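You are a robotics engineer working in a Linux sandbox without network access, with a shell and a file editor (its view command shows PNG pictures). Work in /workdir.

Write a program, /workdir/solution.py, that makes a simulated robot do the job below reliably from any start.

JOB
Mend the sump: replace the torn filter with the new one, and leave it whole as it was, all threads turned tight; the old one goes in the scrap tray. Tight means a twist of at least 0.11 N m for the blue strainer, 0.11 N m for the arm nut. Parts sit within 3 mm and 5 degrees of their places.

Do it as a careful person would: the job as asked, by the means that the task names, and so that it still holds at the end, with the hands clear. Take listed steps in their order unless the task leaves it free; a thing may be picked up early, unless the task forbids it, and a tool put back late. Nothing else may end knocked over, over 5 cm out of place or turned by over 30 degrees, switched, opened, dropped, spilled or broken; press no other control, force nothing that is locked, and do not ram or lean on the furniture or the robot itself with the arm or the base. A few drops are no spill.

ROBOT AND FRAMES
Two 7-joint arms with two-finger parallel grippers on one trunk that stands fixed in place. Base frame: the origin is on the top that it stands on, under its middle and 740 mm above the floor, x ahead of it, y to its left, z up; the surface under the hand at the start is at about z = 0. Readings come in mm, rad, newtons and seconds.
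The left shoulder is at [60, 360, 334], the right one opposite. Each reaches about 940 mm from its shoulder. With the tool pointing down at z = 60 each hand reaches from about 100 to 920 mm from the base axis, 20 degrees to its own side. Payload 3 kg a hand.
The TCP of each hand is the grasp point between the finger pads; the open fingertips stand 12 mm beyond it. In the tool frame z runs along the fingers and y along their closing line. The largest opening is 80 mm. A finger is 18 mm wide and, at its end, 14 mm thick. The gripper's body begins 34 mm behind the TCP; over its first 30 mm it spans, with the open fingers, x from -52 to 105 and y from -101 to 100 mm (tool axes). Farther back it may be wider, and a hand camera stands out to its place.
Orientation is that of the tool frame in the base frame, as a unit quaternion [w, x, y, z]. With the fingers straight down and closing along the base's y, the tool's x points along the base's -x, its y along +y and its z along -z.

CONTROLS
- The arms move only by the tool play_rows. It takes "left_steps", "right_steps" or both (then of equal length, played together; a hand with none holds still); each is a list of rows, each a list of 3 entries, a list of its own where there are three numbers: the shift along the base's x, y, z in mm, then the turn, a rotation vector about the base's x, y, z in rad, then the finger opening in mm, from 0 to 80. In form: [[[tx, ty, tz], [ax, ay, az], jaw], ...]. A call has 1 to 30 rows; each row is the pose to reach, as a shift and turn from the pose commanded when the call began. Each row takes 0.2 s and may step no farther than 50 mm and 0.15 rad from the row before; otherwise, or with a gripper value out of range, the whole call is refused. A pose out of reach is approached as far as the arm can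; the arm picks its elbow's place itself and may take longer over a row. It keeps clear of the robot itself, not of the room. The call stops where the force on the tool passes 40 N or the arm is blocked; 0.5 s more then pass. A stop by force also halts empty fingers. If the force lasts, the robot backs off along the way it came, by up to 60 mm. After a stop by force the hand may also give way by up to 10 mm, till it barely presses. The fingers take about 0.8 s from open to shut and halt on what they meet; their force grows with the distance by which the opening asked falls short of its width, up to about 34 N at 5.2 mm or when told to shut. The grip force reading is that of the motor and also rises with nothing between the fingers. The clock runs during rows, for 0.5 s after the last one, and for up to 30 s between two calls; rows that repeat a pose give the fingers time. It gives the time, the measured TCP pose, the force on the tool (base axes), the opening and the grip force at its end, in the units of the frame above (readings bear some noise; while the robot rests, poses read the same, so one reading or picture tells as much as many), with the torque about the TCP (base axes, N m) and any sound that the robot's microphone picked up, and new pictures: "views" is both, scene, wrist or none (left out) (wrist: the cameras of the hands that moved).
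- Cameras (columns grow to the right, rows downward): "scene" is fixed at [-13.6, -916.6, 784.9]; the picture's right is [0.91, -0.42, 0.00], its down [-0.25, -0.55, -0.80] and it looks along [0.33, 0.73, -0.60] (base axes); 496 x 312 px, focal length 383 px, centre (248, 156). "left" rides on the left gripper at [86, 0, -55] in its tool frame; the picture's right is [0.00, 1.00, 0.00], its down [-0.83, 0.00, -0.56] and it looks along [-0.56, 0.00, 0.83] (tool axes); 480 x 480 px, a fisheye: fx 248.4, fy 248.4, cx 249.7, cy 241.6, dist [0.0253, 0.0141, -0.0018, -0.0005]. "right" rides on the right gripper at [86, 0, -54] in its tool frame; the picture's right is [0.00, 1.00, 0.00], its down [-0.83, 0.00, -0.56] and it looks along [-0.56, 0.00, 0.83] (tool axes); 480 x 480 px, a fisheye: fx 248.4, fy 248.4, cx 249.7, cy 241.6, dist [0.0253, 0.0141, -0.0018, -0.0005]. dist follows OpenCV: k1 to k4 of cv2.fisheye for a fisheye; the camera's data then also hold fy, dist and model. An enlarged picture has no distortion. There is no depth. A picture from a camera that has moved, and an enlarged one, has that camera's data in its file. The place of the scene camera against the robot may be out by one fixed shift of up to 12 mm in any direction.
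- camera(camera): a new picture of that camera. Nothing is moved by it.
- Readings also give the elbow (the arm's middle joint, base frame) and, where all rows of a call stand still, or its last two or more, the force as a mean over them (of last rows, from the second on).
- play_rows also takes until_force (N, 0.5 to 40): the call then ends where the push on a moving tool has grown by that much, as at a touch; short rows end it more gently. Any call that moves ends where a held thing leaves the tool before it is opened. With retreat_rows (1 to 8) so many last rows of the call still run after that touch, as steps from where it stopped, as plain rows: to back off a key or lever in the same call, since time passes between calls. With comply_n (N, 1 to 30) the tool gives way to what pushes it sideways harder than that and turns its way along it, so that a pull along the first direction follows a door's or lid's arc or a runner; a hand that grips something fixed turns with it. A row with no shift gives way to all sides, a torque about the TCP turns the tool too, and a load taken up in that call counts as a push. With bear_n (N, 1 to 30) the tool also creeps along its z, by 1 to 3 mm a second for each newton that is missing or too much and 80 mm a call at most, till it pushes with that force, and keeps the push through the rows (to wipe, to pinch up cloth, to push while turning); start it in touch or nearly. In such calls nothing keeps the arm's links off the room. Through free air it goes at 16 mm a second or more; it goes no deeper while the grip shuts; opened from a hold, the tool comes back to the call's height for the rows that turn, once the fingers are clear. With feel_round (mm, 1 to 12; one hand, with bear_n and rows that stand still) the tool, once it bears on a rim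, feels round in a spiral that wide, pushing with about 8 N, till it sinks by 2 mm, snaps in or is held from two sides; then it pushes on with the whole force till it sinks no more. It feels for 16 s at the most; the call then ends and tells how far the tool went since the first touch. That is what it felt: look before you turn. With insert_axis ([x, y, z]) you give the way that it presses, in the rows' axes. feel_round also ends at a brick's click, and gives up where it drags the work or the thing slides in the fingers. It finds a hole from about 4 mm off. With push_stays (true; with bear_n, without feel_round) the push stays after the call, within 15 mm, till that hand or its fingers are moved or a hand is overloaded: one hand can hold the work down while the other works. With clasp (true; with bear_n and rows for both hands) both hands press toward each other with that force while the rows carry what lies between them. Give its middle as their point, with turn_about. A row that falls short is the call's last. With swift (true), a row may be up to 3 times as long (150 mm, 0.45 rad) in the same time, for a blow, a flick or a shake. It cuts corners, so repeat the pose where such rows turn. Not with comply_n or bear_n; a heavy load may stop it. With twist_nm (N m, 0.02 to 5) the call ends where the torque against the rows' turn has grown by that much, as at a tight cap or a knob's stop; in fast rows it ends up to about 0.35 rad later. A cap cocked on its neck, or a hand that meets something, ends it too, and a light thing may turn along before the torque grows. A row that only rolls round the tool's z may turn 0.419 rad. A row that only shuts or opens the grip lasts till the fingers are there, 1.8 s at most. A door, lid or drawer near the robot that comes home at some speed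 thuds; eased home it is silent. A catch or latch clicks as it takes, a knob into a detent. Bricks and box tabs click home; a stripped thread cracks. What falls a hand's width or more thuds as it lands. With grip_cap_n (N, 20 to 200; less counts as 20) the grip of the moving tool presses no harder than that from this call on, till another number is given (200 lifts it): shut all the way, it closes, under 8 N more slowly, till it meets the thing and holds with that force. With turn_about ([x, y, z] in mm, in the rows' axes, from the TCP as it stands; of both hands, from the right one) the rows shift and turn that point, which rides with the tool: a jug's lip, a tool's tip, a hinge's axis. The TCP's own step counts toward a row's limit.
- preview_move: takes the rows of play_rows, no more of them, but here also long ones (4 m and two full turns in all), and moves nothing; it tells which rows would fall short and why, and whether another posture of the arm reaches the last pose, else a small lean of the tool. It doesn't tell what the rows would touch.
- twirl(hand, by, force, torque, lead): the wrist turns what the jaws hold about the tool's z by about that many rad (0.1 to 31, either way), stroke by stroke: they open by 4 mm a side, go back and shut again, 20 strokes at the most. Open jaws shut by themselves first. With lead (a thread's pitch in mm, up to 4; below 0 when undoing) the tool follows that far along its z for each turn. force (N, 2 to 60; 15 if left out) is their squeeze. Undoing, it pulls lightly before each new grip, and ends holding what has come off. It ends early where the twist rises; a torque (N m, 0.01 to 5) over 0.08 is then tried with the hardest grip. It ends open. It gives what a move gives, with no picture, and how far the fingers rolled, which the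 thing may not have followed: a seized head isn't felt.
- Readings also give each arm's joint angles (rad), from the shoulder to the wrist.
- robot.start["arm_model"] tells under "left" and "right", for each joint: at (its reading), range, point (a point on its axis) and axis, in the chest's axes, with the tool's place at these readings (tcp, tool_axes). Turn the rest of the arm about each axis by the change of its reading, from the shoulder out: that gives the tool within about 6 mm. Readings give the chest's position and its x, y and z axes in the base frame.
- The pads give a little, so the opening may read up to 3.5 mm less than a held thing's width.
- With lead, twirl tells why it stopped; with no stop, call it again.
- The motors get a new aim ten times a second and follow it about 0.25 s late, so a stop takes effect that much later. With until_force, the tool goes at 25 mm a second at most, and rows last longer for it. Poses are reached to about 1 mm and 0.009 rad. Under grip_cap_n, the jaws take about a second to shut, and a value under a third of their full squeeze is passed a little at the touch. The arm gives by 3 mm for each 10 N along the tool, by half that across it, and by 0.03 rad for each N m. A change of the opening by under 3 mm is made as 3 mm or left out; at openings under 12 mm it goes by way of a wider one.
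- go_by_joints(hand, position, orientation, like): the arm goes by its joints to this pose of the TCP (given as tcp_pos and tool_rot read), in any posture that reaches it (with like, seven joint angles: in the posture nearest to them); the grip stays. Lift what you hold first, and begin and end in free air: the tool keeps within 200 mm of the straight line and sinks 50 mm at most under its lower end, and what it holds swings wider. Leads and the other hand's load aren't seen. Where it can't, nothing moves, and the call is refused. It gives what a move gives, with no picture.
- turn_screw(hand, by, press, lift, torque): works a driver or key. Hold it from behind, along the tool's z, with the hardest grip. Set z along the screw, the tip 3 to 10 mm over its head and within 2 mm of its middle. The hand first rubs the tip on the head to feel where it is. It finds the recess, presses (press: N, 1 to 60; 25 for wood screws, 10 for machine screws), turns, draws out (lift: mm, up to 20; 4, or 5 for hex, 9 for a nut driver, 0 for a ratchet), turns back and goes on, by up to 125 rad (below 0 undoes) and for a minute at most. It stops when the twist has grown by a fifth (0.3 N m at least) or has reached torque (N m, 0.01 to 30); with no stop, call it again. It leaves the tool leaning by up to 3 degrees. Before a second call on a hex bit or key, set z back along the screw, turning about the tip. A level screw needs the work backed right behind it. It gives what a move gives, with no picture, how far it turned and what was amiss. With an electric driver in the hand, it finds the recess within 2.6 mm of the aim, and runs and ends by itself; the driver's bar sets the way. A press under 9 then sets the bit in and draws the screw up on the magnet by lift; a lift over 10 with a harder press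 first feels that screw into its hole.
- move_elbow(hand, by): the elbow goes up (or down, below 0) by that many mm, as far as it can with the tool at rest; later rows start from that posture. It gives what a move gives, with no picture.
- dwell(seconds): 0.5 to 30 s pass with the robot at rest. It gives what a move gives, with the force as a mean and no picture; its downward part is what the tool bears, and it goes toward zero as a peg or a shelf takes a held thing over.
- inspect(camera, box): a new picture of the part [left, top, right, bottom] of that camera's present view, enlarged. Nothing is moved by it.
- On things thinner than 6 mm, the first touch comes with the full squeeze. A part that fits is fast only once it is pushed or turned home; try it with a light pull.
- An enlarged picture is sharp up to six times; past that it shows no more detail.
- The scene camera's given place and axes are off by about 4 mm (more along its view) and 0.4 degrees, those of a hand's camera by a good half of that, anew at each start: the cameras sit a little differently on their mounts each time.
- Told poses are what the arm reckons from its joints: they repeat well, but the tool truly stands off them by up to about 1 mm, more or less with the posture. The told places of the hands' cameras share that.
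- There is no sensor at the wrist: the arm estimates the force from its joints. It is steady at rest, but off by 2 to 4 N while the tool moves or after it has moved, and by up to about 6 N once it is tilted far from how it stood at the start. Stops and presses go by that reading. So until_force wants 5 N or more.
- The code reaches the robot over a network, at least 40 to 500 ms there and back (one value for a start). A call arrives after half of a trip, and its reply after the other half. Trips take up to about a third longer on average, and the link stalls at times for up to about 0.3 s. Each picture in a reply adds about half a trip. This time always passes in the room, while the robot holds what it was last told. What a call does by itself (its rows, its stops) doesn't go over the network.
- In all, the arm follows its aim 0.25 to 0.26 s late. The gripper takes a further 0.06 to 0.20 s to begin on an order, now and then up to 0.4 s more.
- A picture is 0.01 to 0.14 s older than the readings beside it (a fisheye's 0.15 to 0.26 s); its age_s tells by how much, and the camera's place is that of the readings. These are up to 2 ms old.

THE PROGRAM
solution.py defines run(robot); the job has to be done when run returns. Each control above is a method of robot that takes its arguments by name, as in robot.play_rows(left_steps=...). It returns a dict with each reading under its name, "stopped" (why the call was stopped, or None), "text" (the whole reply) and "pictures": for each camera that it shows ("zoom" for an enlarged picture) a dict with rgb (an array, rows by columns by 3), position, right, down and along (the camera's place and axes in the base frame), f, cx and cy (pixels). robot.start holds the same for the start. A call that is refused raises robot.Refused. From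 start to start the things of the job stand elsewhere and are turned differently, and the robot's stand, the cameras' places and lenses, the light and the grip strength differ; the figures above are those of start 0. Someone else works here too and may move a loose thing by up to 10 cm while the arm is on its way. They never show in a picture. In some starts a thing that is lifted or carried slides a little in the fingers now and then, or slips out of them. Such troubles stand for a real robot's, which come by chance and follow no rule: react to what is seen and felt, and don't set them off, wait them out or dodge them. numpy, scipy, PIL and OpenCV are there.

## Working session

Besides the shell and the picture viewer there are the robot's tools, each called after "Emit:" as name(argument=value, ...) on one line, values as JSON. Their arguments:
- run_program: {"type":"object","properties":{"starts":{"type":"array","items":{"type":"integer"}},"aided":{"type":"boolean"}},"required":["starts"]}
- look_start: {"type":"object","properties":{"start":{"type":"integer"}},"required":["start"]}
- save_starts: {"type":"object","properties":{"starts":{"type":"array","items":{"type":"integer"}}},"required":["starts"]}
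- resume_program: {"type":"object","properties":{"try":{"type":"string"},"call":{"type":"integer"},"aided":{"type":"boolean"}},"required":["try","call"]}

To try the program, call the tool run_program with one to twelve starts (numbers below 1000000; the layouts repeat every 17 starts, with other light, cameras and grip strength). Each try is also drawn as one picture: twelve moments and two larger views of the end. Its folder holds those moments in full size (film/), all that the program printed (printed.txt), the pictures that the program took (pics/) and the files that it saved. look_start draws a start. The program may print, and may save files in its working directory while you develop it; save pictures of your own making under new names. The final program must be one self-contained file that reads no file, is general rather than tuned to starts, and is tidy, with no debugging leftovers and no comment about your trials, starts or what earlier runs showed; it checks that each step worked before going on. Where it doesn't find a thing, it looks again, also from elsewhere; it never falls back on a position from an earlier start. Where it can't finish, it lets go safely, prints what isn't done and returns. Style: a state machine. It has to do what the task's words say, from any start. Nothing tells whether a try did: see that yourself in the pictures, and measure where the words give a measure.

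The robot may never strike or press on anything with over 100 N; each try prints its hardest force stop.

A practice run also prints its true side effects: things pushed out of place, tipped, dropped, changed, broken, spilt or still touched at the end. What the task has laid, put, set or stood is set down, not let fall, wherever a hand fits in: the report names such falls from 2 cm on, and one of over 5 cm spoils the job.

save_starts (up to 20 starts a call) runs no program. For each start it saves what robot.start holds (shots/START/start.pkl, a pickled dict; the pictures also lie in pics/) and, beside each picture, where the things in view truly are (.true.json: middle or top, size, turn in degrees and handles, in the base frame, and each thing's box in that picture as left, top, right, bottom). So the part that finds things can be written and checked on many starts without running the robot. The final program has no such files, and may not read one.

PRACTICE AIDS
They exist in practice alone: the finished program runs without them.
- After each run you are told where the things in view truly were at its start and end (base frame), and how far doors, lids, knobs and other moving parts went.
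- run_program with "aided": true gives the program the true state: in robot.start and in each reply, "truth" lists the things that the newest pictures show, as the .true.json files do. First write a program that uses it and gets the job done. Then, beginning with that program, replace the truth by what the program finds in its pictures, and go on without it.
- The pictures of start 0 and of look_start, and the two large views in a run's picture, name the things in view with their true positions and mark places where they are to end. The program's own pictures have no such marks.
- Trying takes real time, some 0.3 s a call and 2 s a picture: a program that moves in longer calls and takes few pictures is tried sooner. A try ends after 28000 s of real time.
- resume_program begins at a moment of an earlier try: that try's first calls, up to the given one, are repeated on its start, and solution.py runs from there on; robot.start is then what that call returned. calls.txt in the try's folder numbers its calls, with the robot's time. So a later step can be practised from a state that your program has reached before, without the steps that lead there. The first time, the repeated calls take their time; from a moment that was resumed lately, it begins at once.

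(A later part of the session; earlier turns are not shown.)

```bash
cd /workdir && cat src/a_geom.py src/b_parts.py
```

```text
"""Mend the dishwasher sump: swap the torn filter for the new one and close the sump up again.

Lengths are in mm and poses are 4 x 4 matrices in the base frame. Things are found with the hand
cameras, by fitting models of the parts to the pictures.
"""
import math
from collections import Counter
from dataclasses import dataclass, replace
from enum import Enum
from functools import lru_cache
from itertools import product

import cv2
import numpy as np
from scipy import ndimage
from scipy.spatial.transform import Rotation

# ---------------------------------------------------------------------------------------------
# Poses
# ---------------------------------------------------------------------------------------------

TOOL_DOWN = np.diag([-1.0, 1.0, -1.0, 1.0])


def pose(shift=(0, 0, 0), turn=(0, 0, 0)):
    """The pose with this shift and this rotation vector."""
    matrix = np.eye(4)
    matrix[:3, :3] = Rotation.from_rotvec(turn).as_matrix()
    matrix[:3, 3] = shift
    return matrix


def flat(x, y, z=0.0, yaw=0.0):
    """An upright pose; yaw is in degrees."""
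    return pose((x, y, z), (0, 0, math.radians(yaw)))


def tool_pose(point, yaw, tilt=0.0):
    """The tool pointing down, leaning by tilt about its closing line (camera low if above 0)."""
    return flat(*point, yaw) @ pose(turn=(0, -math.radians(tilt), 0)) @ TOOL_DOWN


def inverse(matrix):
    return np.linalg.inv(matrix)


def apply(matrix, points):
    return np.asarray(points, float) @ matrix[:3, :3].T + matrix[:3, 3]


def lifted(matrix, height):
    return pose((0, 0, height)) @ matrix


def about(point, motion):
    """The motion, carried out about this point instead of the origin."""
    return pose(point) @ motion @ pose(np.negative(point))


def turn_of(matrix):
    return Rotation.from_matrix(matrix[:3, :3]).as_rotvec()


def angle_between(first, second):
    return math.degrees(np.linalg.norm(turn_of(first @ inverse(second))))


def yaw_of(matrix):
    """The heading in degrees, read from the y axis, which a lean of the tool leaves level."""
    return math.degrees(math.atan2(-matrix[0, 1], matrix[1, 1]))


def lean_of(matrix):
    """The angle in degrees between the pose's z axis and straight up."""
    return math.degrees(math.acos(np.clip(matrix[2, 2], -1, 1)))


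def gap(first, second):
    """The level distance between two poses."""
    return float(np.linalg.norm(first[:2, 3] - second[:2, 3]))


def wrapped(degrees):
    return (degrees + 180.0) % 360.0 - 180.0


# ---------------------------------------------------------------------------------------------
# Shapes
# ---------------------------------------------------------------------------------------------

class Solid:
    """A convex outline (counter-clockwise) drawn up from z0 to z1."""

    def __init__(self, outline, z0, z1, smooth=False):
        self.outline = np.array(outline, float)
        self.z0, self.z1, self.smooth = z0, z1, smooth
        sides = np.roll(self.outline, -1, 0) - self.outline
        outward = np.c_[sides[:, 1], -sides[:, 0]] / np.linalg.norm(sides, axis=1)[:, None]
        self.normals = np.r_[np.c_[outward, np.zeros(len(outward))], [[0, 0, 1], [0, 0, -1]]]
        self.offsets = np.r_[(outward * self.outline).sum(1), z1, -z0]
        self.corners = np.r_[self.ring(z0), self.ring(z1)]
        ends = np.r_[np.roll(self.ring(z0), -1, 0), np.roll(self.ring(z1), -1, 0)]
        self.skin = self.corners if smooth else np.r_[self.corners, (self.corners + ends) / 2]

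    def ring(self, z):
        return np.c_[self.outline, np.full(len(self.outline), z)]

    def hides(self, points, eye):
        """Which points are hidden from the eye by this solid."""
        outside = points @ self.normals.T - (self.offsets - 0.3)
        rate = (eye - points) @ self.normals.T
        with np.errstate(divide="ignore", invalid="ignore"):
            crossing = -outside / rate
        enter = np.where(rate < 0, crossing, 0).max(1)
        leave = np.where(rate >= 0, crossing, 1).min(1)
        return np.maximum(enter, 0) < np.minimum(leave, 1)

    def uprights(self, eye):
        """The upright edges that show: every corner, or the two sides of a round solid."""
        if not self.smooth:
            return self.outline
        centre = self.outline.mean(0)
        radius = np.linalg.norm(self.outline[0] - centre)
        away = eye[:2] - centre
        if np.linalg.norm(away) < 1.05 * radius:
            return np.zeros((0, 2))
        spread = math.acos(radius / np.linalg.norm(away))
        angles = math.atan2(away[1], away[0]) + np.array([-spread, spread])
        return centre + radius * np.c_[np.cos(angles), np.sin(angles)]


def circle(radius, x=0.0, y=0.0):
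    angles = np.arange(36) * math.tau / 36
    return np.c_[x + radius * np.cos(angles), y + radius * np.sin(angles)]


def rectangle(x0, x1, y0, y1):
    return np.array([[x0, y0], [x1, y0], [x1, y1], [x0, y1]], float)


def rounded_rectangle(half_x, half_y, radius):
    angles = np.radians([quarter + part for quarter in (0, 90, 180, 270) for part in (1, 45, 89)])
    outward = np.c_[np.cos(angles), np.sin(angles)]
    return np.sign(outward) * [half_x - radius, half_y - radius] + radius * outward


def cylinder(radius, z0, z1, x=0.0, y=0.0):
    return Solid(circle(radius, x, y), z0, z1, smooth=True)


def block(x0, x1, y0, y1, z0, z1):
    return Solid(rectangle(x0, x1, y0, y1), z0, z1)


def along_line(starts, ends, spacing=3.0):
    """Points and directions spread over straight pieces."""
    points, directions = [np.zeros((0, 3))], [np.zeros((0, 3))]
    for start, end in zip(starts, ends):
        length = np.linalg.norm(end - start)
        count = max(1, int(length / spacing))
        points.append(start + ((np.arange(count) + 0.5) / count)[:, None] * (end - start))
        directions.append(np.tile((end - start) / length, (count, 1)))
    return np.concatenate(points), np.concatenate(directions)


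class Shape:
    """Solids that hide what is behind them, and the loops of edges that show in a picture."""

    def __init__(self, solids, loops):
        self.solids, self.loops = solids, loops
        rings = [np.c_[outline, np.full(len(outline), z)] for outline, z in loops]
        self.points, self.directions = along_line(
            np.concatenate(rings), np.concatenate([np.roll(ring, -1, 0) for ring in rings]))
        self.corners = np.concatenate([solid.corners for solid in solids])

    def edges(self, eye):
        """Points and directions of the edges, with the upright ones as the eye sees them."""
        feet, heads = [], []
        for solid in self.solids:
            for x, y in solid.uprights(eye):
                if solid.z1 - solid.z0 > 6:
                    feet.append(np.array([x, y, solid.z0 + 1]))
                    heads.append(np.array([x, y, solid.z1 - 2]))
        points, directions = along_line(feet, heads, 2.0)
        return np.r_[self.points, points], np.r_[self.directions, directions]

    def hides(self, points, eye):
        return np.any([solid.hides(points, eye) for solid in self.solids], axis=0)

    def bottom(self, where):
        return apply(where, self.corners)[:, 2].min()

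    def top(self, where):
        return apply(where, self.corners)[:, 2].max()


def joined(placed):
    """One shape from (shape, upright pose) pairs."""
    solids, loops = [], []
    for shape, where in placed:
        turn, shift, rise = where[:2, :2].T, where[:2, 3], where[2, 3]
        solids += [Solid(s.outline @ turn + shift, s.z0 + rise, s.z1 + rise, s.smooth)
                   for s in shape.solids]
        loops += [(outline @ turn + shift, z + rise) for outline, z in shape.loops]
    return Shape(solids, loops)


def cloud(solids, spacing=12.0):
    """Points all over the solids' surfaces, for clearance tests."""
    clouds = []
    for solid in solids:
        spans = zip(solid.corners.min(0), solid.corners.max(0))
        axes = [np.linspace(low, high, 2 + int((high - low) / spacing)) for low, high in spans]
        points = np.stack(np.meshgrid(*axes), -1).reshape(-1, 3)
        depth = (solid.offsets - points @ solid.normals.T).min(1)
        clouds += [points[(depth > -0.5) & (depth < spacing / 2)], solid.corners[::3]]
    return np.concatenate(clouds)


# ---------------------------------------------------------------------------------------------
# The things of the job. Each has its origin under its middle; the sump's long axis is its y.
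# ---------------------------------------------------------------------------------------------

SPINDLE_Y, WELL_Y = -45.0, 40.0
TRAY_FLOOR = 4.0
NOZZLES = np.array([(0, side * y, 18.0) for side in (1, -1) for y in (50, 79.5, 108, 135)])


def frame(half_x, half_y, wall, z0, z1):
    """Four walls round a hollow."""
    x, y = half_x - wall, half_y - wall
    return [block(-half_x, -x, -half_y, half_y, z0, z1), block(x, half_x, -half_y, half_y, z0, z1),
            block(-x, x, -half_y, -y, z0, z1), block(-x, x, y, half_y, z0, z1)]


def sump_shape():
    board, box = rectangle(-85.2, 85.2, -130.2, 130.2), rectangle(-66, 66, -100, 100)
    solids = [Solid(board, 0, 11.2), Solid(box, 11.2, 50), *frame(66, 100, 11, 50, 70),
              *frame(66, 100, 3, 70, 76.5), cylinder(12, 50, 112, y=SPINDLE_Y),
              cylinder(7, 112, 135, y=SPINDLE_Y), cylinder(5, 135, 148, y=SPINDLE_Y)]
    return Shape(solids, [(board, 11.2), (box, 11.2), (box, 76.5), (circle(25, y=WELL_Y), 50)])


def nut_shape():
    return Shape([cylinder(15.35, 0, 15.1), cylinder(11.7, 15.1, 20.6)],
                 [(circle(5.5), 0), (circle(15.35), 0), (circle(15.35), 15.1), (circle(11.7), 20.6)])


def spray_arm_shape():
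    blade = np.array([[13.6, 15], [19, 60], [8.4, 150], [-8.4, 150], [-19, 60], [-13.6, 15]])
    rings = [(circle(radius), z) for radius in (20.6, 8.5) for z in (0, 21.5)]
    blades = [(side * blade, z) for side in (1, -1) for z in (0.5, 16)]
    nozzles = [(circle(2.6, x, y), z) for x, y, z in NOZZLES]
    return Shape([cylinder(20.6, 0, 21.5), Solid(blade, 0.5, 16), Solid(-blade, 0.5, 16)],
                 rings + blades + nozzles)


def strainer_shape():
    basket = [cylinder(13.3, 0, 5), cylinder(15.5, 5, 10), cylinder(17.2, 10, 25.8)]
    rings = ((13.1, 0), (17.2, 25.8), (24.9, 25.8), (24.9, 29.4), (16.3, 29.4), (16.3, 49.3))
    return Shape(basket + [cylinder(24.9, 25.8, 29.4), cylinder(16.3, 29.4, 49.3)],
                 [(circle(radius), z) for radius, z in rings])


def screen_shape():
    plate, fin = rectangle(-61, 61, -95.3, 95.3), rectangle(-24.6, 24.6, -12.8, -2.2)
    return Shape([Solid(plate, 0, 2), Solid(fin, 2, 20)],
                 [(plate, 2), (fin, 2), (fin, 20), (circle(18.1, y=WELL_Y), 2),
                  (circle(15.5, y=SPINDLE_Y), 2)])


def filter_shape():
    rings = ((24.1, 0), (19.8, 0), (24.1, 8), (24.1, 48.3), (24.1, 56.3), (19.8, 56.3))
    return Shape([cylinder(24.1, 0, 8), cylinder(23.6, 8, 48.3), cylinder(24.1, 48.3, 56.3)],
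                 [(circle(radius), z) for radius, z in rings])


def tray_shape():
    return Shape([block(-60, 60, -50, 50, 0, TRAY_FLOOR), *frame(63, 53, 4, TRAY_FLOOR, 23)],
                 [(rounded_rectangle(65, 54.8, 10.8), 23.4)])


def finger_solids(opening):
    """The two fingers in the tool's frame, tips first."""
    solids = []
    for side in (1, -1):
        for half_width, near, far, z0, z1 in ((10, -0.5, 15, -4, 13), (10.5, -0.5, 20, -12, -4),
                                              (11.5, 5, 26, -20, -12), (12, 10, 29, -34, -20)):
            ys = sorted((side * (opening / 2 + near), side * (opening / 2 + far)))
            solids.append(block(-half_width, half_width, *ys, z0, z1))
    return solids


@dataclass
class Grip:
    """A way of holding a thing."""
    pose: np.ndarray              # the thing's, in the tool
    width: float                  # between the fingers
    for_sump: bool = False        # whether the thing can go in and out of its seat so
    play: float = 20.0            # how much wider they are on their way down round the thing
    askew: bool = False           # they meet it at an angle, at any width, and may turn it as they shut

    @property
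    def opening(self):
        return min(self.width + self.play, 80)


def grips(point, width, yaws=(0,), tilts=(0,), for_sump=False):
    return [Grip(inverse(tool_pose(point, yaw, tilt)), width, for_sump) for tilt in tilts for yaw in yaws]


@dataclass(eq=False)
class Thing:
    name: str
    shape: Shape
    colour: str = "plain"
    round: bool = False
    reversible: bool = False      # its two ends are alike
    marks: tuple = ()             # dark points on its upper side, and a light one for each
    leans: tuple = ()             # about its y axis, at which it may also lie after a fall
    grips: list = ()              # for when it is upright; the usual one first
    waists: tuple = ()            # (z, width) where it is held when it isn't: from its top, foot, side
    seat: np.ndarray = None       # its pose in the sump
    entry: float = 0.0            # how high above its seat it first meets a close fit
    seat_yaws: tuple = ()         # between which the hand fits round it there; none if all do
    pitch: float = 0.0            # of its thread
    thread: float = 0.0           # how far it sinks from the thread's start to its seat
    pose: np.ndarray = None       # where it is; None while it is carried or lost
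    last: np.ndarray = None       # where it was before it was picked up or got lost
    fell: bool = False            # so that it may be any way up
    perched: bool = False         # on other things, not flat on the table
    seated: bool = False          # in its seat, or on its thread
    undone: float = 0.0           # how far up its thread it then is
    fitted: bool = False          # in the place where it is to end, tight and checked

    def __post_init__(self):
        corners = self.shape.corners
        self.middle = np.array([0, 0, corners[:, 2].max() / 2])
        self.radius = np.linalg.norm(corners - self.middle, axis=1).max()
        self.cloud = cloud(self.shape.solids)
        self.rests = [self.resting(pose(turn=(0, math.radians(lean), 0))) for lean in (0, *self.leans)]

    def resting(self, where):
        """Turned as at where, but lying on the table with its middle over the origin."""
        return pose(-np.r_[apply(where, self.middle)[:2], self.shape.bottom(where)]) @ where

    def rest_near(self, where):
        """The way of resting that is most like where; upright if that is None."""
        lean = 0 if where is None else lean_of(where)
        return min(self.rests, key=lambda rest: abs(lean_of(rest) - lean))

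    def spins(self, where):
        """Whether a turn about the upright makes no difference to it at this pose."""
        return self.round and abs(where[2, 2]) > 0.97

    def motion(self, before, after):
        """What takes it from one pose to the other; a spin that makes no difference is left out."""
        if self.spins(before) and before[:3, 2] @ after[:3, 2] > 0.99:
            return pose(after[:3, 3] - before[:3, 3])
        return after @ inverse(before)

    def in_sump(self):
        return lifted(self.seat, self.undone)

    def lose(self, last, fell=False):
        self.pose, self.last, self.fell = None, last, fell or self.fell
        self.perched = self.seated = self.fitted = False

    def tipped(self, where):
        """By how many degrees it is off standing as it should."""
        return min(lean_of(where), 180 - lean_of(where)) if self.reversible else lean_of(where)

    def flips(self):
        """Half turns about its middle, after which its outline is much the same."""
        return [about(self.middle, pose(turn=turn)) for turn in np.r_[[[0, 0, 0]], math.pi * np.eye(3)]]

    def is_upright(self):
        return lean_of(self.pose) < (14 if self.round else 40)

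    def grips_now(self):
        """The ways of holding it as it lies."""
        if self.is_upright():
            return self.grips
        if not self.round:
            inverted = lean_of(self.pose) > 140
            return [Grip(grip.pose @ self.flips()[2], grip.width) for grip in self.grips if inverted]
        axis, options = self.pose[:3, 2], []
        heading = math.degrees(math.atan2(axis[1], axis[0]))
        for yaw in np.arange(0, 360, 22.5):
            askew = yaw % 180 > 0
            for tilt in (-24, -12, 0, 12, 26) if askew else (-50, -44, -36, -24, -12, 0, 12, 20, 26):
                tool = tool_pose((0, 0, 0), heading + yaw, tilt)
                waists = [self.waists[int(tool[:3, 2] @ axis > 0)], *self.waists[2:] * self.perched]
                play = 60 if askew else 10 if self.perched else 20
                for z, width in [(self.middle[2], 20)] if askew else waists:
                    tool[:3, 3] = apply(self.pose, (0, 0, z)) - 6 * tool[:3, 2]
                    options.append(Grip(inverse(tool) @ self.pose, width, play=play, askew=askew))
        return options


def make_things():
    """The things of the job by name."""
    aslant = (-20, -35, -50, -65, 20, 35)
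    filter_data = dict(round=True, reversible=True, leans=(90,), seat=flat(0, WELL_Y, 12), entry=38,
                       seat_yaws=(-90,), waists=((46, 48), (10, 48), (28, 48)),
                       grips=grips((0, 0, 52), 48, for_sump=True) + grips((0, 0, 50), 48, tilts=aslant))
    things = [
        Thing("arm nut", nut_shape(), round=True, leans=(90, 180), seated=True,
              seat=flat(0, SPINDLE_Y, 135), entry=13, pitch=2, thread=12, waists=((14, 31), (2, 31)),
              grips=grips((0, 0, 14.5), 31, for_sump=True) + grips((0, 0, 17.5), 31, tilts=aslant)),
        Thing("spray arm", spray_arm_shape(), leans=(90, 180), seated=True,
              marks=(NOZZLES, NOZZLES - np.sign(NOZZLES) * [0, 13, 2]),
              seat=flat(0, SPINDLE_Y, 112), entry=23,
              grips=grips((0, 0, 15), 40, (-90, 90), for_sump=True)
              + grips((0, 0, 17.5), 40, (-90, 90), (-25,))
              + [grip for y, width in ((60, 38), (-60, 38), (105, 29), (-105, 29))
                 for grip in grips((0, y, 14.5), width, (-90, 90))]),
        Thing("blue strainer", strainer_shape(), "blue", round=True, leans=(67, 113, 180), seated=True,
              seat=flat(0, WELL_Y, 47), entry=25, seat_yaws=(-135, -45), pitch=4, thread=3.2,
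              waists=((41, 33), (15, 32)),
              grips=grips((0, 0, 45), 33, for_sump=True) + grips((0, 0, 47), 33, tilts=aslant)),
        Thing("steel screen", screen_shape(), seated=True, seat=flat(0, 0, 70), entry=42,
              marks=([(-12, -7.5, 20), (12, -7.5, 20)], [(-22, WELL_Y, 2), (22, WELL_Y, 2)]),
              grips=grips((0, -3, 17.5), 50, (90,), (0, -12), for_sump=True)
              + grips((0, -7.5, 19.5), 50, (-90, 90), (0, -25))
              + grips((0, -7.5, 19.5), 11, (0, 180), (0, -25))),
        Thing("torn filter", filter_shape(), seated=True, **filter_data),
        Thing("filter", filter_shape(), **filter_data),
        Thing("scrap tray", tray_shape(), "red"),
        Thing("sump", sump_shape(), "any")]
    return {thing.name: thing for thing in things}
```

```bash
cd /workdir && cat src/d_arm.py src/e_bench.py
```

```text
# ---------------------------------------------------------------------------------------------
# Moving
# ---------------------------------------------------------------------------------------------

class Trouble(Exception):
    """A step didn't work out; it may be tried again."""


class NoWay(Trouble):
    """A hand can't get to where it is wanted; it hasn't moved."""


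class NoGrip(Trouble):
    """No hand fits round a thing as it lies."""


class Bump(Trouble):
    """An arm has run into something on a way that seemed clear."""


HAND_BODY = cloud([block(-28, 28, -101, 101, -100, -34), block(-52, -28, -18, 18, -74, -36),
                   block(66, 106, -18, 18, -76, -35), cylinder(50, -250, -100)], 12)
WRIST_BODY = cloud([cylinder(54, -56, 132)], 14)     # its z points to the side where it bulges


@lru_cache
def hand_points(opening):
    """Points of the hand in the tool's frame, for clearance tests."""
    return np.r_[HAND_BODY, cloud(finger_solids(opening), 10)]


class Arm:
    """One arm: its readings, the pose it was last told, and what it holds."""

    def __init__(self, robot, side, rest_bearing):
        self.robot, self.side, self.rest_bearing = robot, side, rest_bearing
        self.mirror = 1 if side == "left" else -1
        self.shoulder = np.add(robot.start["arm_model"][side]["point"][0],
                               robot.start["chest position"])
        self.note(robot.start)
        self.aim, self.jaw = self.tool, 80.0
        self.resting = False                    # out of the other arm's way
        self.mount = np.eye(4)                  # the camera's true place against the told one
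        self.white = white_of(robot.start["pictures"][side])
        self.sump = None                        # the sump's pose as this arm measures it
        self.held, self.grip = None, None

    def note(self, reply):
        w, x, y, z = reply[f"{self.side}_tool_rot"]
        self.tool = pose(reply[f"{self.side}_tcp_pos"], Rotation.from_quat([x, y, z, w]).as_rotvec())
        self.opening = reply[f"{self.side}_opening"]
        self.joints = reply[f"{self.side}_joint angles"]
        self.twist = reply[f"{self.side}_wrist_torque"][2]

    # -- what is easy for it

    def bearing(self, point):
        """The point's direction from the shoulder in degrees, and its level distance."""
        x, y = point[:2] - self.shoulder[:2]
        return math.degrees(math.atan2(y, x)), math.hypot(x, y)

    def at_bearing(self, degrees, distance, z):
        angle = math.radians(degrees)
        return np.array([self.shoulder[0] + distance * math.cos(angle),
                         self.shoulder[1] + distance * math.sin(angle), z])

    def aloft(self, bearing, distance=420):
        """A tool pose high over everything."""
        return tool_pose(self.at_bearing(bearing, distance, 450), bearing)

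    def easy_yaw(self, point):
        """The tool's yaw there at which the last joint is in the middle of its range."""
        return self.bearing(point)[0] - 45 * self.mirror

    def roll(self, tool):
        return wrapped(yaw_of(tool) - self.easy_yaw(tool[:3, 3]))

    def wrist(self, tool):
        """The pose of the wrist's housing, which lies off the tool's axis toward the shoulder."""
        along = tool[:3, 2]
        flange = tool[:3, 3] - 207 * along
        outward = (flange - self.shoulder) * [1, 1, 0]
        outward = outward - (outward @ along) * along
        outward /= np.linalg.norm(outward)
        inner = self.mirror * np.cross(along, outward)
        return np.r_[np.c_[along, outward, inner, flange - 88 * outward], [[0, 0, 0, 1]]]

    def occupied(self, tool, points):
        """These points of the tool's frame and those of the wrist, in the base frame."""
        return np.r_[apply(tool, points), apply(self.wrist(tool), WRIST_BODY)]

    def strain(self, tool):
        """Zero for an easy pose; one where a joint comes to its end or the other arm is met."""
        flange = tool[:3, 3] - 207 * tool[:3, 2] - self.shoulder
        stretch = np.linalg.norm(self.wrist(tool)[:3, 3] - self.shoulder)
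        across = -2 * self.shoulder[:2] * [0, 1]
        passing = np.clip(across @ flange[:2] / (flange[:2] @ flange[:2]), 0, 1) * flange[:2] - across
        roll, lean = abs(self.roll(tool)), 180 - lean_of(tool)
        return max((265 - stretch) / 85, (stretch - 630) / 75, (roll - 95) / 60,
                   (260 - np.linalg.norm(passing)) / 75, 0.0) + roll / 2000 + lean / 500

    def is_twisted(self):
        """Whether the elbow has drifted far to one side."""
        return abs(self.joints[2]) > 0.9

    def in_reach(self, poses):
        """Whether the robot itself finds that it can go through these poses."""
        rows = self.rows_for(poses)[::-math.ceil(len(poses) / 30)][::-1]
        return "every row is in reach" in self.robot.preview_move(**{f"{self.side}_steps": rows})["text"]

    # -- rows

    def rows_for(self, poses):
        rows, before = [], np.zeros(3)
        for there in poses:
            turn = turn_of(there @ inverse(self.aim))
            if np.linalg.norm(turn - before) > math.pi:
                turn = turn * (1 - math.tau / np.linalg.norm(turn))
            rows.append([(there[:3, 3] - self.aim[:3, 3]).tolist(), turn.tolist(), float(self.jaw)])
            before = turn
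        return rows

    def play(self, poses, **options):
        """Go through these poses, one a row. Returns why the arm stopped early, or None."""
        while poses:
            now, poses = poses[:30], poses[30:]
            reply = self.robot.play_rows(**{f"{self.side}_steps": self.rows_for(now)}, **options)
            self.note(reply)
            stopped = reply["stopped"] or ("out of reach" if "out of reach" in reply["text"] else None)
            self.aim = self.tool if stopped else now[-1]
            if self.held and (self.is_empty() or "left the tool" in (stopped or "")):
                self.after_slip()
            if stopped:
                return stopped
        return None

    def is_empty(self):
        return self.opening < 0.65 * self.grip.width

    def after_slip(self):
        """Let the thing that slipped come to rest; it is lost unless the fingers have caught it."""
        thing = self.held
        self.note(self.robot.dwell(seconds=2))
        if self.is_empty():
            thing.lose(self.carried(), fell=True)
            self.held = None
        raise Trouble(f"the {thing.name} slipped in the {self.side} hand")

    def between(self, start, end, share, round_base):
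        """A pose on the way; the wrist turns the way that its last joint allows."""
        first, last = self.bearing(start[:3, 3]), self.bearing(end[:3, 3])
        swing = self.roll(end) - self.roll(start) + last[0] - first[0]
        point = start[:3, 3] + share * (end[:3, 3] - start[:3, 3])
        if round_base:
            point = self.at_bearing(*np.add(first, share * np.subtract(last, first)), point[2])
        rest = turn_of(flat(0, 0, 0, -swing) @ end @ inverse(start))
        there = flat(0, 0, 0, share * swing) @ pose(turn=share * rest) @ start
        there[:3, 3] = point
        return there

    def path(self, start, end, step=42.0, round_base=False):
        """The rows from start to end, with a gentle beginning and ending."""
        marks = [self.between(start, end, k / 8, round_base) for k in range(9)]
        count = math.ceil(8 * max(max(np.linalg.norm(b[:3, 3] - a[:3, 3]) / step,
                                      angle_between(a, b) / 8) for a, b in zip(marks, marks[1:])))
        lengths = np.r_[0.5, np.ones(count - 1), 0.5] if count > 1 else np.ones(1)
        return [self.between(start, end, share, round_base)
                for share in np.cumsum(lengths) / lengths.sum()]

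    # -- moves

    def follow(self, poses):
        """Move through free air, and come to rest."""
        stopped = self.play(poses + poses[-1:])
        if stopped:
            raise (Bump if "force" in stopped else Trouble)(f"the {self.side} arm {stopped}")

    def move(self, target, step=42.0):
        self.follow(self.path(self.aim, target, step))

    def swing(self, bearing):
        """Go from one pose aloft to another by the joints, and end with the elbow up."""
        target = self.aloft(bearing)
        x, y, z, w = Rotation.from_matrix(target[:3, :3]).as_quat().tolist()
        posture = [-self.mirror * math.radians(bearing), -0.5, 0.0, 2.2, 0.0, 1.4, 0.0]
        reply = self.robot.go_by_joints(hand=self.side, position=target[:3, 3].tolist(),
                                        orientation=[w, x, y, z], like=posture)
        self.note(reply)
        self.aim = self.tool if reply["stopped"] else target
        if reply["stopped"]:
            raise Trouble(f"the {self.side} arm stopped on its way: {reply['stopped']}")

    def settle(self, target):
        """Go to a pose close by, and take out what is left of the level error and the lean."""
        if not np.allclose(self.aim, target, atol=1e-3):
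            self.move(target, 20)
        for _ in range(2):
            shift = (target[:3, 3] - self.tool[:3, 3]) * [1, 1, 0]
            turn = turn_of(target @ inverse(self.tool))
            if np.linalg.norm(shift) < 0.65 and np.linalg.norm(turn) < 0.008:
                break
            corrected = pose(turn=0.7 * turn) @ self.aim
            corrected[:3, 3] = self.aim[:3, 3] + 0.6 * shift
            self.follow([corrected])
            self.aim = target

    def feel(self, height, force=7.0, slow=16):
        """Go up or down to this height, the last of it slowly. Returns whether a touch stopped it."""
        start, way = self.aim, height - self.aim[2, 3]
        left = np.r_[np.arange(0, min(abs(way) + 0.01, slow), 2), np.arange(slow, abs(way), 5)]
        stopped = self.play([lifted(start, way - math.copysign(rest, way)) for rest in left[::-1]],
                            until_force=force)
        if stopped:
            self.aim = lifted(start, self.tool[2, 3] - start[2, 3])
        return stopped is not None

    def spin(self, degrees):
        """Roll the tool briskly about its own axis, anticlockwise from above."""
        start, count = self.aim, math.ceil(abs(degrees) / 22)
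        stopped = self.play([start @ flat(0, 0, 0, -degrees * (k + 1) / count) for k in range(count)])
        if stopped:
            raise Trouble(f"the {self.side} wrist stopped turning: {stopped}")

    def screw(self, degrees, axis, pitch, step=8.4, **options):
        """Follow a thread about an upright axis, by step degrees a row. Returns the degrees turned."""
        start, count = self.aim, math.ceil(abs(degrees) / step)

        def turned(angle):
            return about(axis, flat(0, 0, pitch * angle / 360, angle)) @ start

        if self.play([turned(degrees * (k + 1) / count) for k in range(count)], **options):
            measured = degrees / 2 + wrapped(yaw_of(self.tool) - yaw_of(start) - degrees / 2)
            degrees = float(np.clip(measured, *sorted((0, degrees))))
            self.aim = turned(degrees)
        return degrees

    # -- fingers and camera

    def open(self, opening):
        self.held, self.jaw = None, min(opening, 80)
        self.play([self.aim])

    def shut_on(self, thing, grip):
        self.jaw = 0
        self.play([self.aim] * 2)
        if not grip.width - 6 < self.opening < (77 if grip.askew else grip.width + 5):
            raise Trouble(f"the fingers didn't get hold of the {thing.name}")
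        self.held, self.grip = thing, grip

    def carried(self):
        """The held thing's pose."""
        return self.tool @ self.grip.pose

    def load(self):
        """(shape, pose) of what is held."""
        return [(self.held.shape, self.carried())] if self.held else []

    def body(self):
        """Points of the hand, and of what it holds, in the tool's frame."""
        hand = hand_points(round(max(self.opening, self.jaw)))
        return np.r_[hand, apply(self.grip.pose, self.held.cloud)] if self.held else hand

    def photograph(self):
        picture = self.robot.camera(camera=self.side)["pictures"][self.side]
        return View(picture, self)


# ---------------------------------------------------------------------------------------------
# The bench: what stands where, where there is room, and how to get there
# ---------------------------------------------------------------------------------------------

CELL = 2.5
GRID = np.stack(np.meshgrid(np.arange(-150, 900, CELL), np.arange(-950, 950, CELL), indexing="ij"), -1)
UNKNOWN_HEIGHT = 285.0      # taken for all that is neither bare table nor a thing of the job
SLOPES = (4.0, 1.6)         # at which that may rise instead, like the leaflet; a hand feels its way there
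LOOSE_HEIGHT = 58.0         # a loose thing may have been moved to anywhere
CLEARANCE = 15.0
CEILING = 520.0
POLE_RADIUS, COLUMN_RADIUS = 55.0, 88.0     # of the robot's middle post and of each arm's foot
MIDDLE = np.array([400.0, 0.0, 0.0])


def cells(points):
    index = np.round((points[..., :2] - GRID[0, 0]) / CELL).astype(int)
    return tuple(np.clip(index[..., k], 0, GRID.shape[k] - 1) for k in (0, 1))


def widened(image, margin):
    size = 2 * round(margin / CELL) + 1
    return cv2.dilate(image.astype(np.float32), cv2.getStructuringElement(cv2.MORPH_ELLIPSE, (size, size)))


def disc(centre, radius):
    return np.linalg.norm(GRID - centre[:2], axis=-1) < radius


def relief(placed):
    """How high these (shape, pose) pairs stand on each cell."""
    heights = np.zeros(GRID.shape[:2], np.float32)
    solids = [apply(where, solid.corners) for shape, where in placed for solid in shape.solids]
    for corners in sorted(solids, key=lambda corners: corners[:, 2].max()):
        outline = cv2.convexHull(np.c_[cells(corners)[::-1]].astype(np.int32))
        cv2.fillConvexPoly(heights, outline, corners[:, 2].max())
    return heights


@dataclass
class Stance:
    """An arm's way of holding a thing at some place, and how awkward it is."""
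    arm: Arm
    grip: Grip
    tool: np.ndarray = None
    cost: float = math.inf
    unsure: bool = False        # whether there is room for the hand; it must feel its way down


@dataclass
class Nudge:
    """A stroke of the shut fingertips."""
    start: np.ndarray
    shift: np.ndarray
    depth: float = 0.0          # how far below the start they may feel for something to bear on


class Bench:
    def __init__(self, things, arms):
        self.things = things
        self.bare = np.zeros(GRID.shape[:2], bool)
        columns = [(0, POLE_RADIUS)] + [(arm.shoulder[:2], COLUMN_RADIUS) for arm in arms]
        self.off_robot = np.min([np.linalg.norm(GRID - axis, axis=-1) - radius for axis, radius in columns], 0)
        self.wall = 0.0         # the x at which the table ends
        self.barred = []        # (arm, tool pose) that the robot has found out of its reach

    def placed(self, *without):
        """(shape, pose) of all other things whose place is known."""
        return [(thing.shape, thing.pose) for thing in self.things.values()
                if thing.pose is not None and thing not in without]

    def in_sump(self):
        return [thing for thing in self.things.values() if thing.seated or thing.name == "sump"]

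    def loose(self):
        return [thing for thing in self.things.values()
                if thing.pose is not None and thing not in self.in_sump()]

    def note_table(self, view):
        """Mark the table that this view shows to be bare."""
        green = cv2.erode(view.colours["green"] * view.usable, np.ones((3, 3)))
        pixels = view.project(np.dstack([GRID, np.zeros(GRID.shape[:2])]))
        self.bare |= (view.read(green, pixels) > 0.99) & disc(view.eye, 2.2 * view.eye[2])
        self.wall = GRID[self.bare.sum(1) > 20, 0, 0].max(initial=0.0)

    def may_lie_at(self, thing, where):
        """Whether that is on the table; a thing that fell must be mostly on what was seen to be free."""
        if self.off_robot[cells(where[:3, 3])] < 15:
            return False
        if thing.fell:
            return self.bare[cells(apply(where, thing.cloud))].mean() > 0.6
        return self.bare[disc(where[:3, 3], thing.radius + 15)].any()

    def heights(self, *without, margin=4, slope=None):
        """How high things stand on each cell, with a margin round them."""
        doubtful = [thing for thing in self.things.values() if thing.fell]
        known = widened(relief(self.placed(*doubtful)), 20) > 0
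        self.bare |= known
        unknown = cv2.morphologyEx((~self.bare).astype(np.float32), cv2.MORPH_OPEN, np.ones((9, 9)))
        tall = widened(unknown, 15) * ~known * UNKNOWN_HEIGHT
        if slope:
            tall = np.minimum(tall, slope * CELL * ndimage.distance_transform_edt(unknown))
        return np.maximum(tall, widened(relief(self.placed(*without)), margin))

    def lies_free(self, thing):
        """Whether the thing is clear of the other things."""
        inward = thing.middle - thing.cloud
        inward /= 1 + np.linalg.norm(inward, axis=1, keepdims=True)
        core = apply(thing.pose, thing.cloud + 5 * inward)
        return (core[:, 2] - relief(self.placed(thing))[cells(core)]).min() > -2

    def leeway(self, points):
        """How much nearer these points may come to the robot's columns and to the wall."""
        return min(self.off_robot[cells(points)].min(), self.wall - 5 - points[:, 0].max())

    def headroom(self, points, heights, least_leeway=0.0):
        """How far the nearest of these points is above what stands under it."""
        if self.leeway(points) < least_leeway:
            return -math.inf
        return (points[:, 2] - heights[cells(points)]).min()

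    def is_barred(self, arm, tool):
        return any(arm is who and gap(tool, there) < 40 and angle_between(tool, there) < 17
                   for who, there in self.barred)

    def stance(self, arm, thing, grip, where, heights, in_sump=False):
        """The arm's easiest tool pose that holds the thing at where with this grip."""
        tool, yaws = where @ inverse(grip.pose), [0]
        if in_sump and not grip.for_sump:
            return Stance(arm, grip)
        if in_sump and thing.seat_yaws:
            yaws = thing.seat_yaws[:1]
        elif thing.spins(where):
            yaws = arm.easy_yaw(where[:3, 3]) - yaw_of(tool) + np.arange(-120, 121, 15)
        tools = [about(where[:3, 3], flat(0, 0, 0, yaw)) @ tool for yaw in yaws]
        costs = [max(arm.strain(tool), arm.strain(lifted(tool, 100))) for tool in tools]
        hand = hand_points(grip.opening)
        for k in np.argsort(costs):
            if (costs[k] < 1.1 and self.headroom(arm.occupied(tools[k], hand), heights) > 1
                    and not self.is_barred(arm, tools[k])):
                return Stance(arm, grip, tools[k], costs[k])
        return Stance(arm, grip)

    def spot(self, thing, rest, stances, near, kept_free=()):
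        """A free place on the table for the thing to rest so, at which all these arms can hold it."""
        heights = widened(self.heights(thing), 12)
        taken = (heights > 0) | (self.off_robot < 40)
        for centre in kept_free:
            taken |= disc(centre, 45)
        room = ndimage.distance_transform_edt(~taken) * CELL
        points = GRID[::8, ::8][room[::8, ::8] > 25]
        points = points[[all(180 < s.arm.bearing(point)[1] < 800 for s in stances) for point in points]]
        cramped = np.maximum(160 - self.off_robot[cells(points)], 0)
        distant = np.linalg.norm(points - near[:2], axis=1)
        options = []
        for yaw in (0,) if thing.spins(rest) else range(0, 360, 15):
            footprint = apply(flat(0, 0, 0, yaw) @ rest, thing.cloud)[:, :2]
            margins = room[cells(points[:, None] + footprint)].min(1)
            costs = distant / 2500 + cramped / 300 + np.maximum(48 - margins, 0) / 100
            options += [(cost, *point, yaw) for cost, point, margin in zip(costs, points, margins)
                        if margin > 12]
        best, best_cost = None, 1.3
        for cost, x, y, yaw in sorted(options):
            if cost >= best_cost - 0.1:
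                break
            where = flat(x, y, 0, yaw) @ rest
            cost += sum(self.stance(s.arm, thing, s.grip, where, heights).cost for s in stances)
            if cost < best_cost:
                best, best_cost = where, cost
        if best is None and not kept_free:
            raise Trouble(f"there is no room for the {thing.name}")
        return self.spot(thing, rest, stances, near) if best is None else best

    def nudges(self, thing, heights):
        """Nudges that push the thing upright, or drag it to where there is room; the best first."""
        body = apply(thing.pose, thing.cloud)
        if 14 < lean_of(thing.pose) < 140 and (thing.perched or not thing.round):
            way = -thing.pose[:3, 2] * [1, 1, 0] / np.linalg.norm(thing.pose[:2, 2])
            top = body[:, 2].max()
            crest = np.r_[body[body[:, 2] > top - 4, :2].mean(0), top - 17]
            back = max(((crest - body[body[:, 2] > top - 19]) @ way).max() + 18, 34)
            yield Nudge(crest - back * way, 50 * way if thing.round else 60 * way + [0, 0, 28])
        taken = (heights > body[:, 2].min() + 8) | (self.off_robot < 0)
        room = CELL * (ndimage.distance_transform_edt(~taken) - ndimage.distance_transform_edt(taken))
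        shifts = np.array([apply(flat(0, 0, 0, yaw), (length, 0, 0))
                           for length in (30, 60, 100) for yaw in range(0, 360, 10)])
        rooms = np.minimum([room[cells(body + share * shifts[:, None])] for share in (0.25, 0.5, 1)], 80)
        shift = shifts[np.argmax(rooms[-1].mean(1) + 3 * rooms.min((0, 2)))]
        end = 0.8 * thing.cloud[:, 1].max() * (not thing.round) * np.sign(thing.pose[:3, 1] @ shift)
        for share, y in product((1, 0.4), (end, 0, -end)):
            start = apply(thing.pose, thing.middle + [0, y, 0])
            start[2] = relief([(thing.shape, thing.pose)])[cells(start)] - 4
            yield Nudge(start, share * shift, min(start[2] - body[:, 2].min() - 2, 20))

    def nudge_stance(self, arms, nudge, heights):
        """The easiest stance in which to begin the nudge."""
        best, hand = Stance(arms[0], None, cost=1.1), hand_points(0)
        for arm, yaw, tilt in product(arms, range(0, 360, 15), (0, -25, -45, 20)):
            tool = tool_pose(nudge.start, yaw, tilt) @ pose((0, 0, -13))
            tools = [pose(share * nudge.shift) @ tool for share in np.linspace(0, 1, 4)]
            cost = max(map(arm.strain, tools))
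            if cost < best.cost and not self.is_barred(arm, tool) and all(
                    self.headroom(arm.occupied(there, hand), heights) > -1 for there in tools):
                best = Stance(arm, None, tool, cost, unsure=True)
        return best

    def routes(self, arm, target):
        """Ways over all things to target, or to as little above it as is clear; the best first."""
        heights, body = np.maximum(self.heights(margin=14), LOOSE_HEIGHT), arm.body()
        least_leeway = min(self.leeway(arm.occupied(arm.aim, body)) - 3, 0)

        def clear_height(tool):
            return tool[2, 3] + CLEARANCE - self.headroom(arm.occupied(tool, body), heights, least_leeway)

        def inward(tool):
            way = (MIDDLE - tool[:3, 3]) * [1, 1, 0]
            return pose(way * min(1, 130 / (np.linalg.norm(way) + 1e-6))) @ tool

        def raised(tool, level):
            return lifted(tool, max(level - tool[2, 3], 0))

        def legs(stops, step, round_base):
            """Rows through the stops, with a halt at each, so that no corner is cut."""
            return [tool for a, b in zip(stops, stops[1:]) if not np.allclose(a, b, atol=1e-3)
                    for tool in arm.path(a, b, step, round_base) + [b]]

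        start, routes = arm.aim, []
        end = raised(target, min(clear_height(target), CEILING))
        for stops in ([start, end], [start, inward(end), end], [start, inward(start), end],
                      [start, inward(start), inward(end), end]):
            for round_base in (False, True):
                level, corners = 0.0, []
                for pair in zip(stops, stops[1:]):
                    needs = [(clear_height(tool), tool[2, 3]) for tool in legs(pair, 14, round_base)]
                    level = max([level] + [clear for clear, z in needs if clear > z + 1])
                    corners += [raised(stop, min(level, CEILING)) for stop in pair]
                if level < CEILING:
                    way = legs([start, *corners, end], 42, round_base)
                    routes.append((len(way) + 60 * max(map(arm.strain, way + [end])), way or [end]))
        return [way for _, way in sorted(routes, key=lambda route: route[0])]
```

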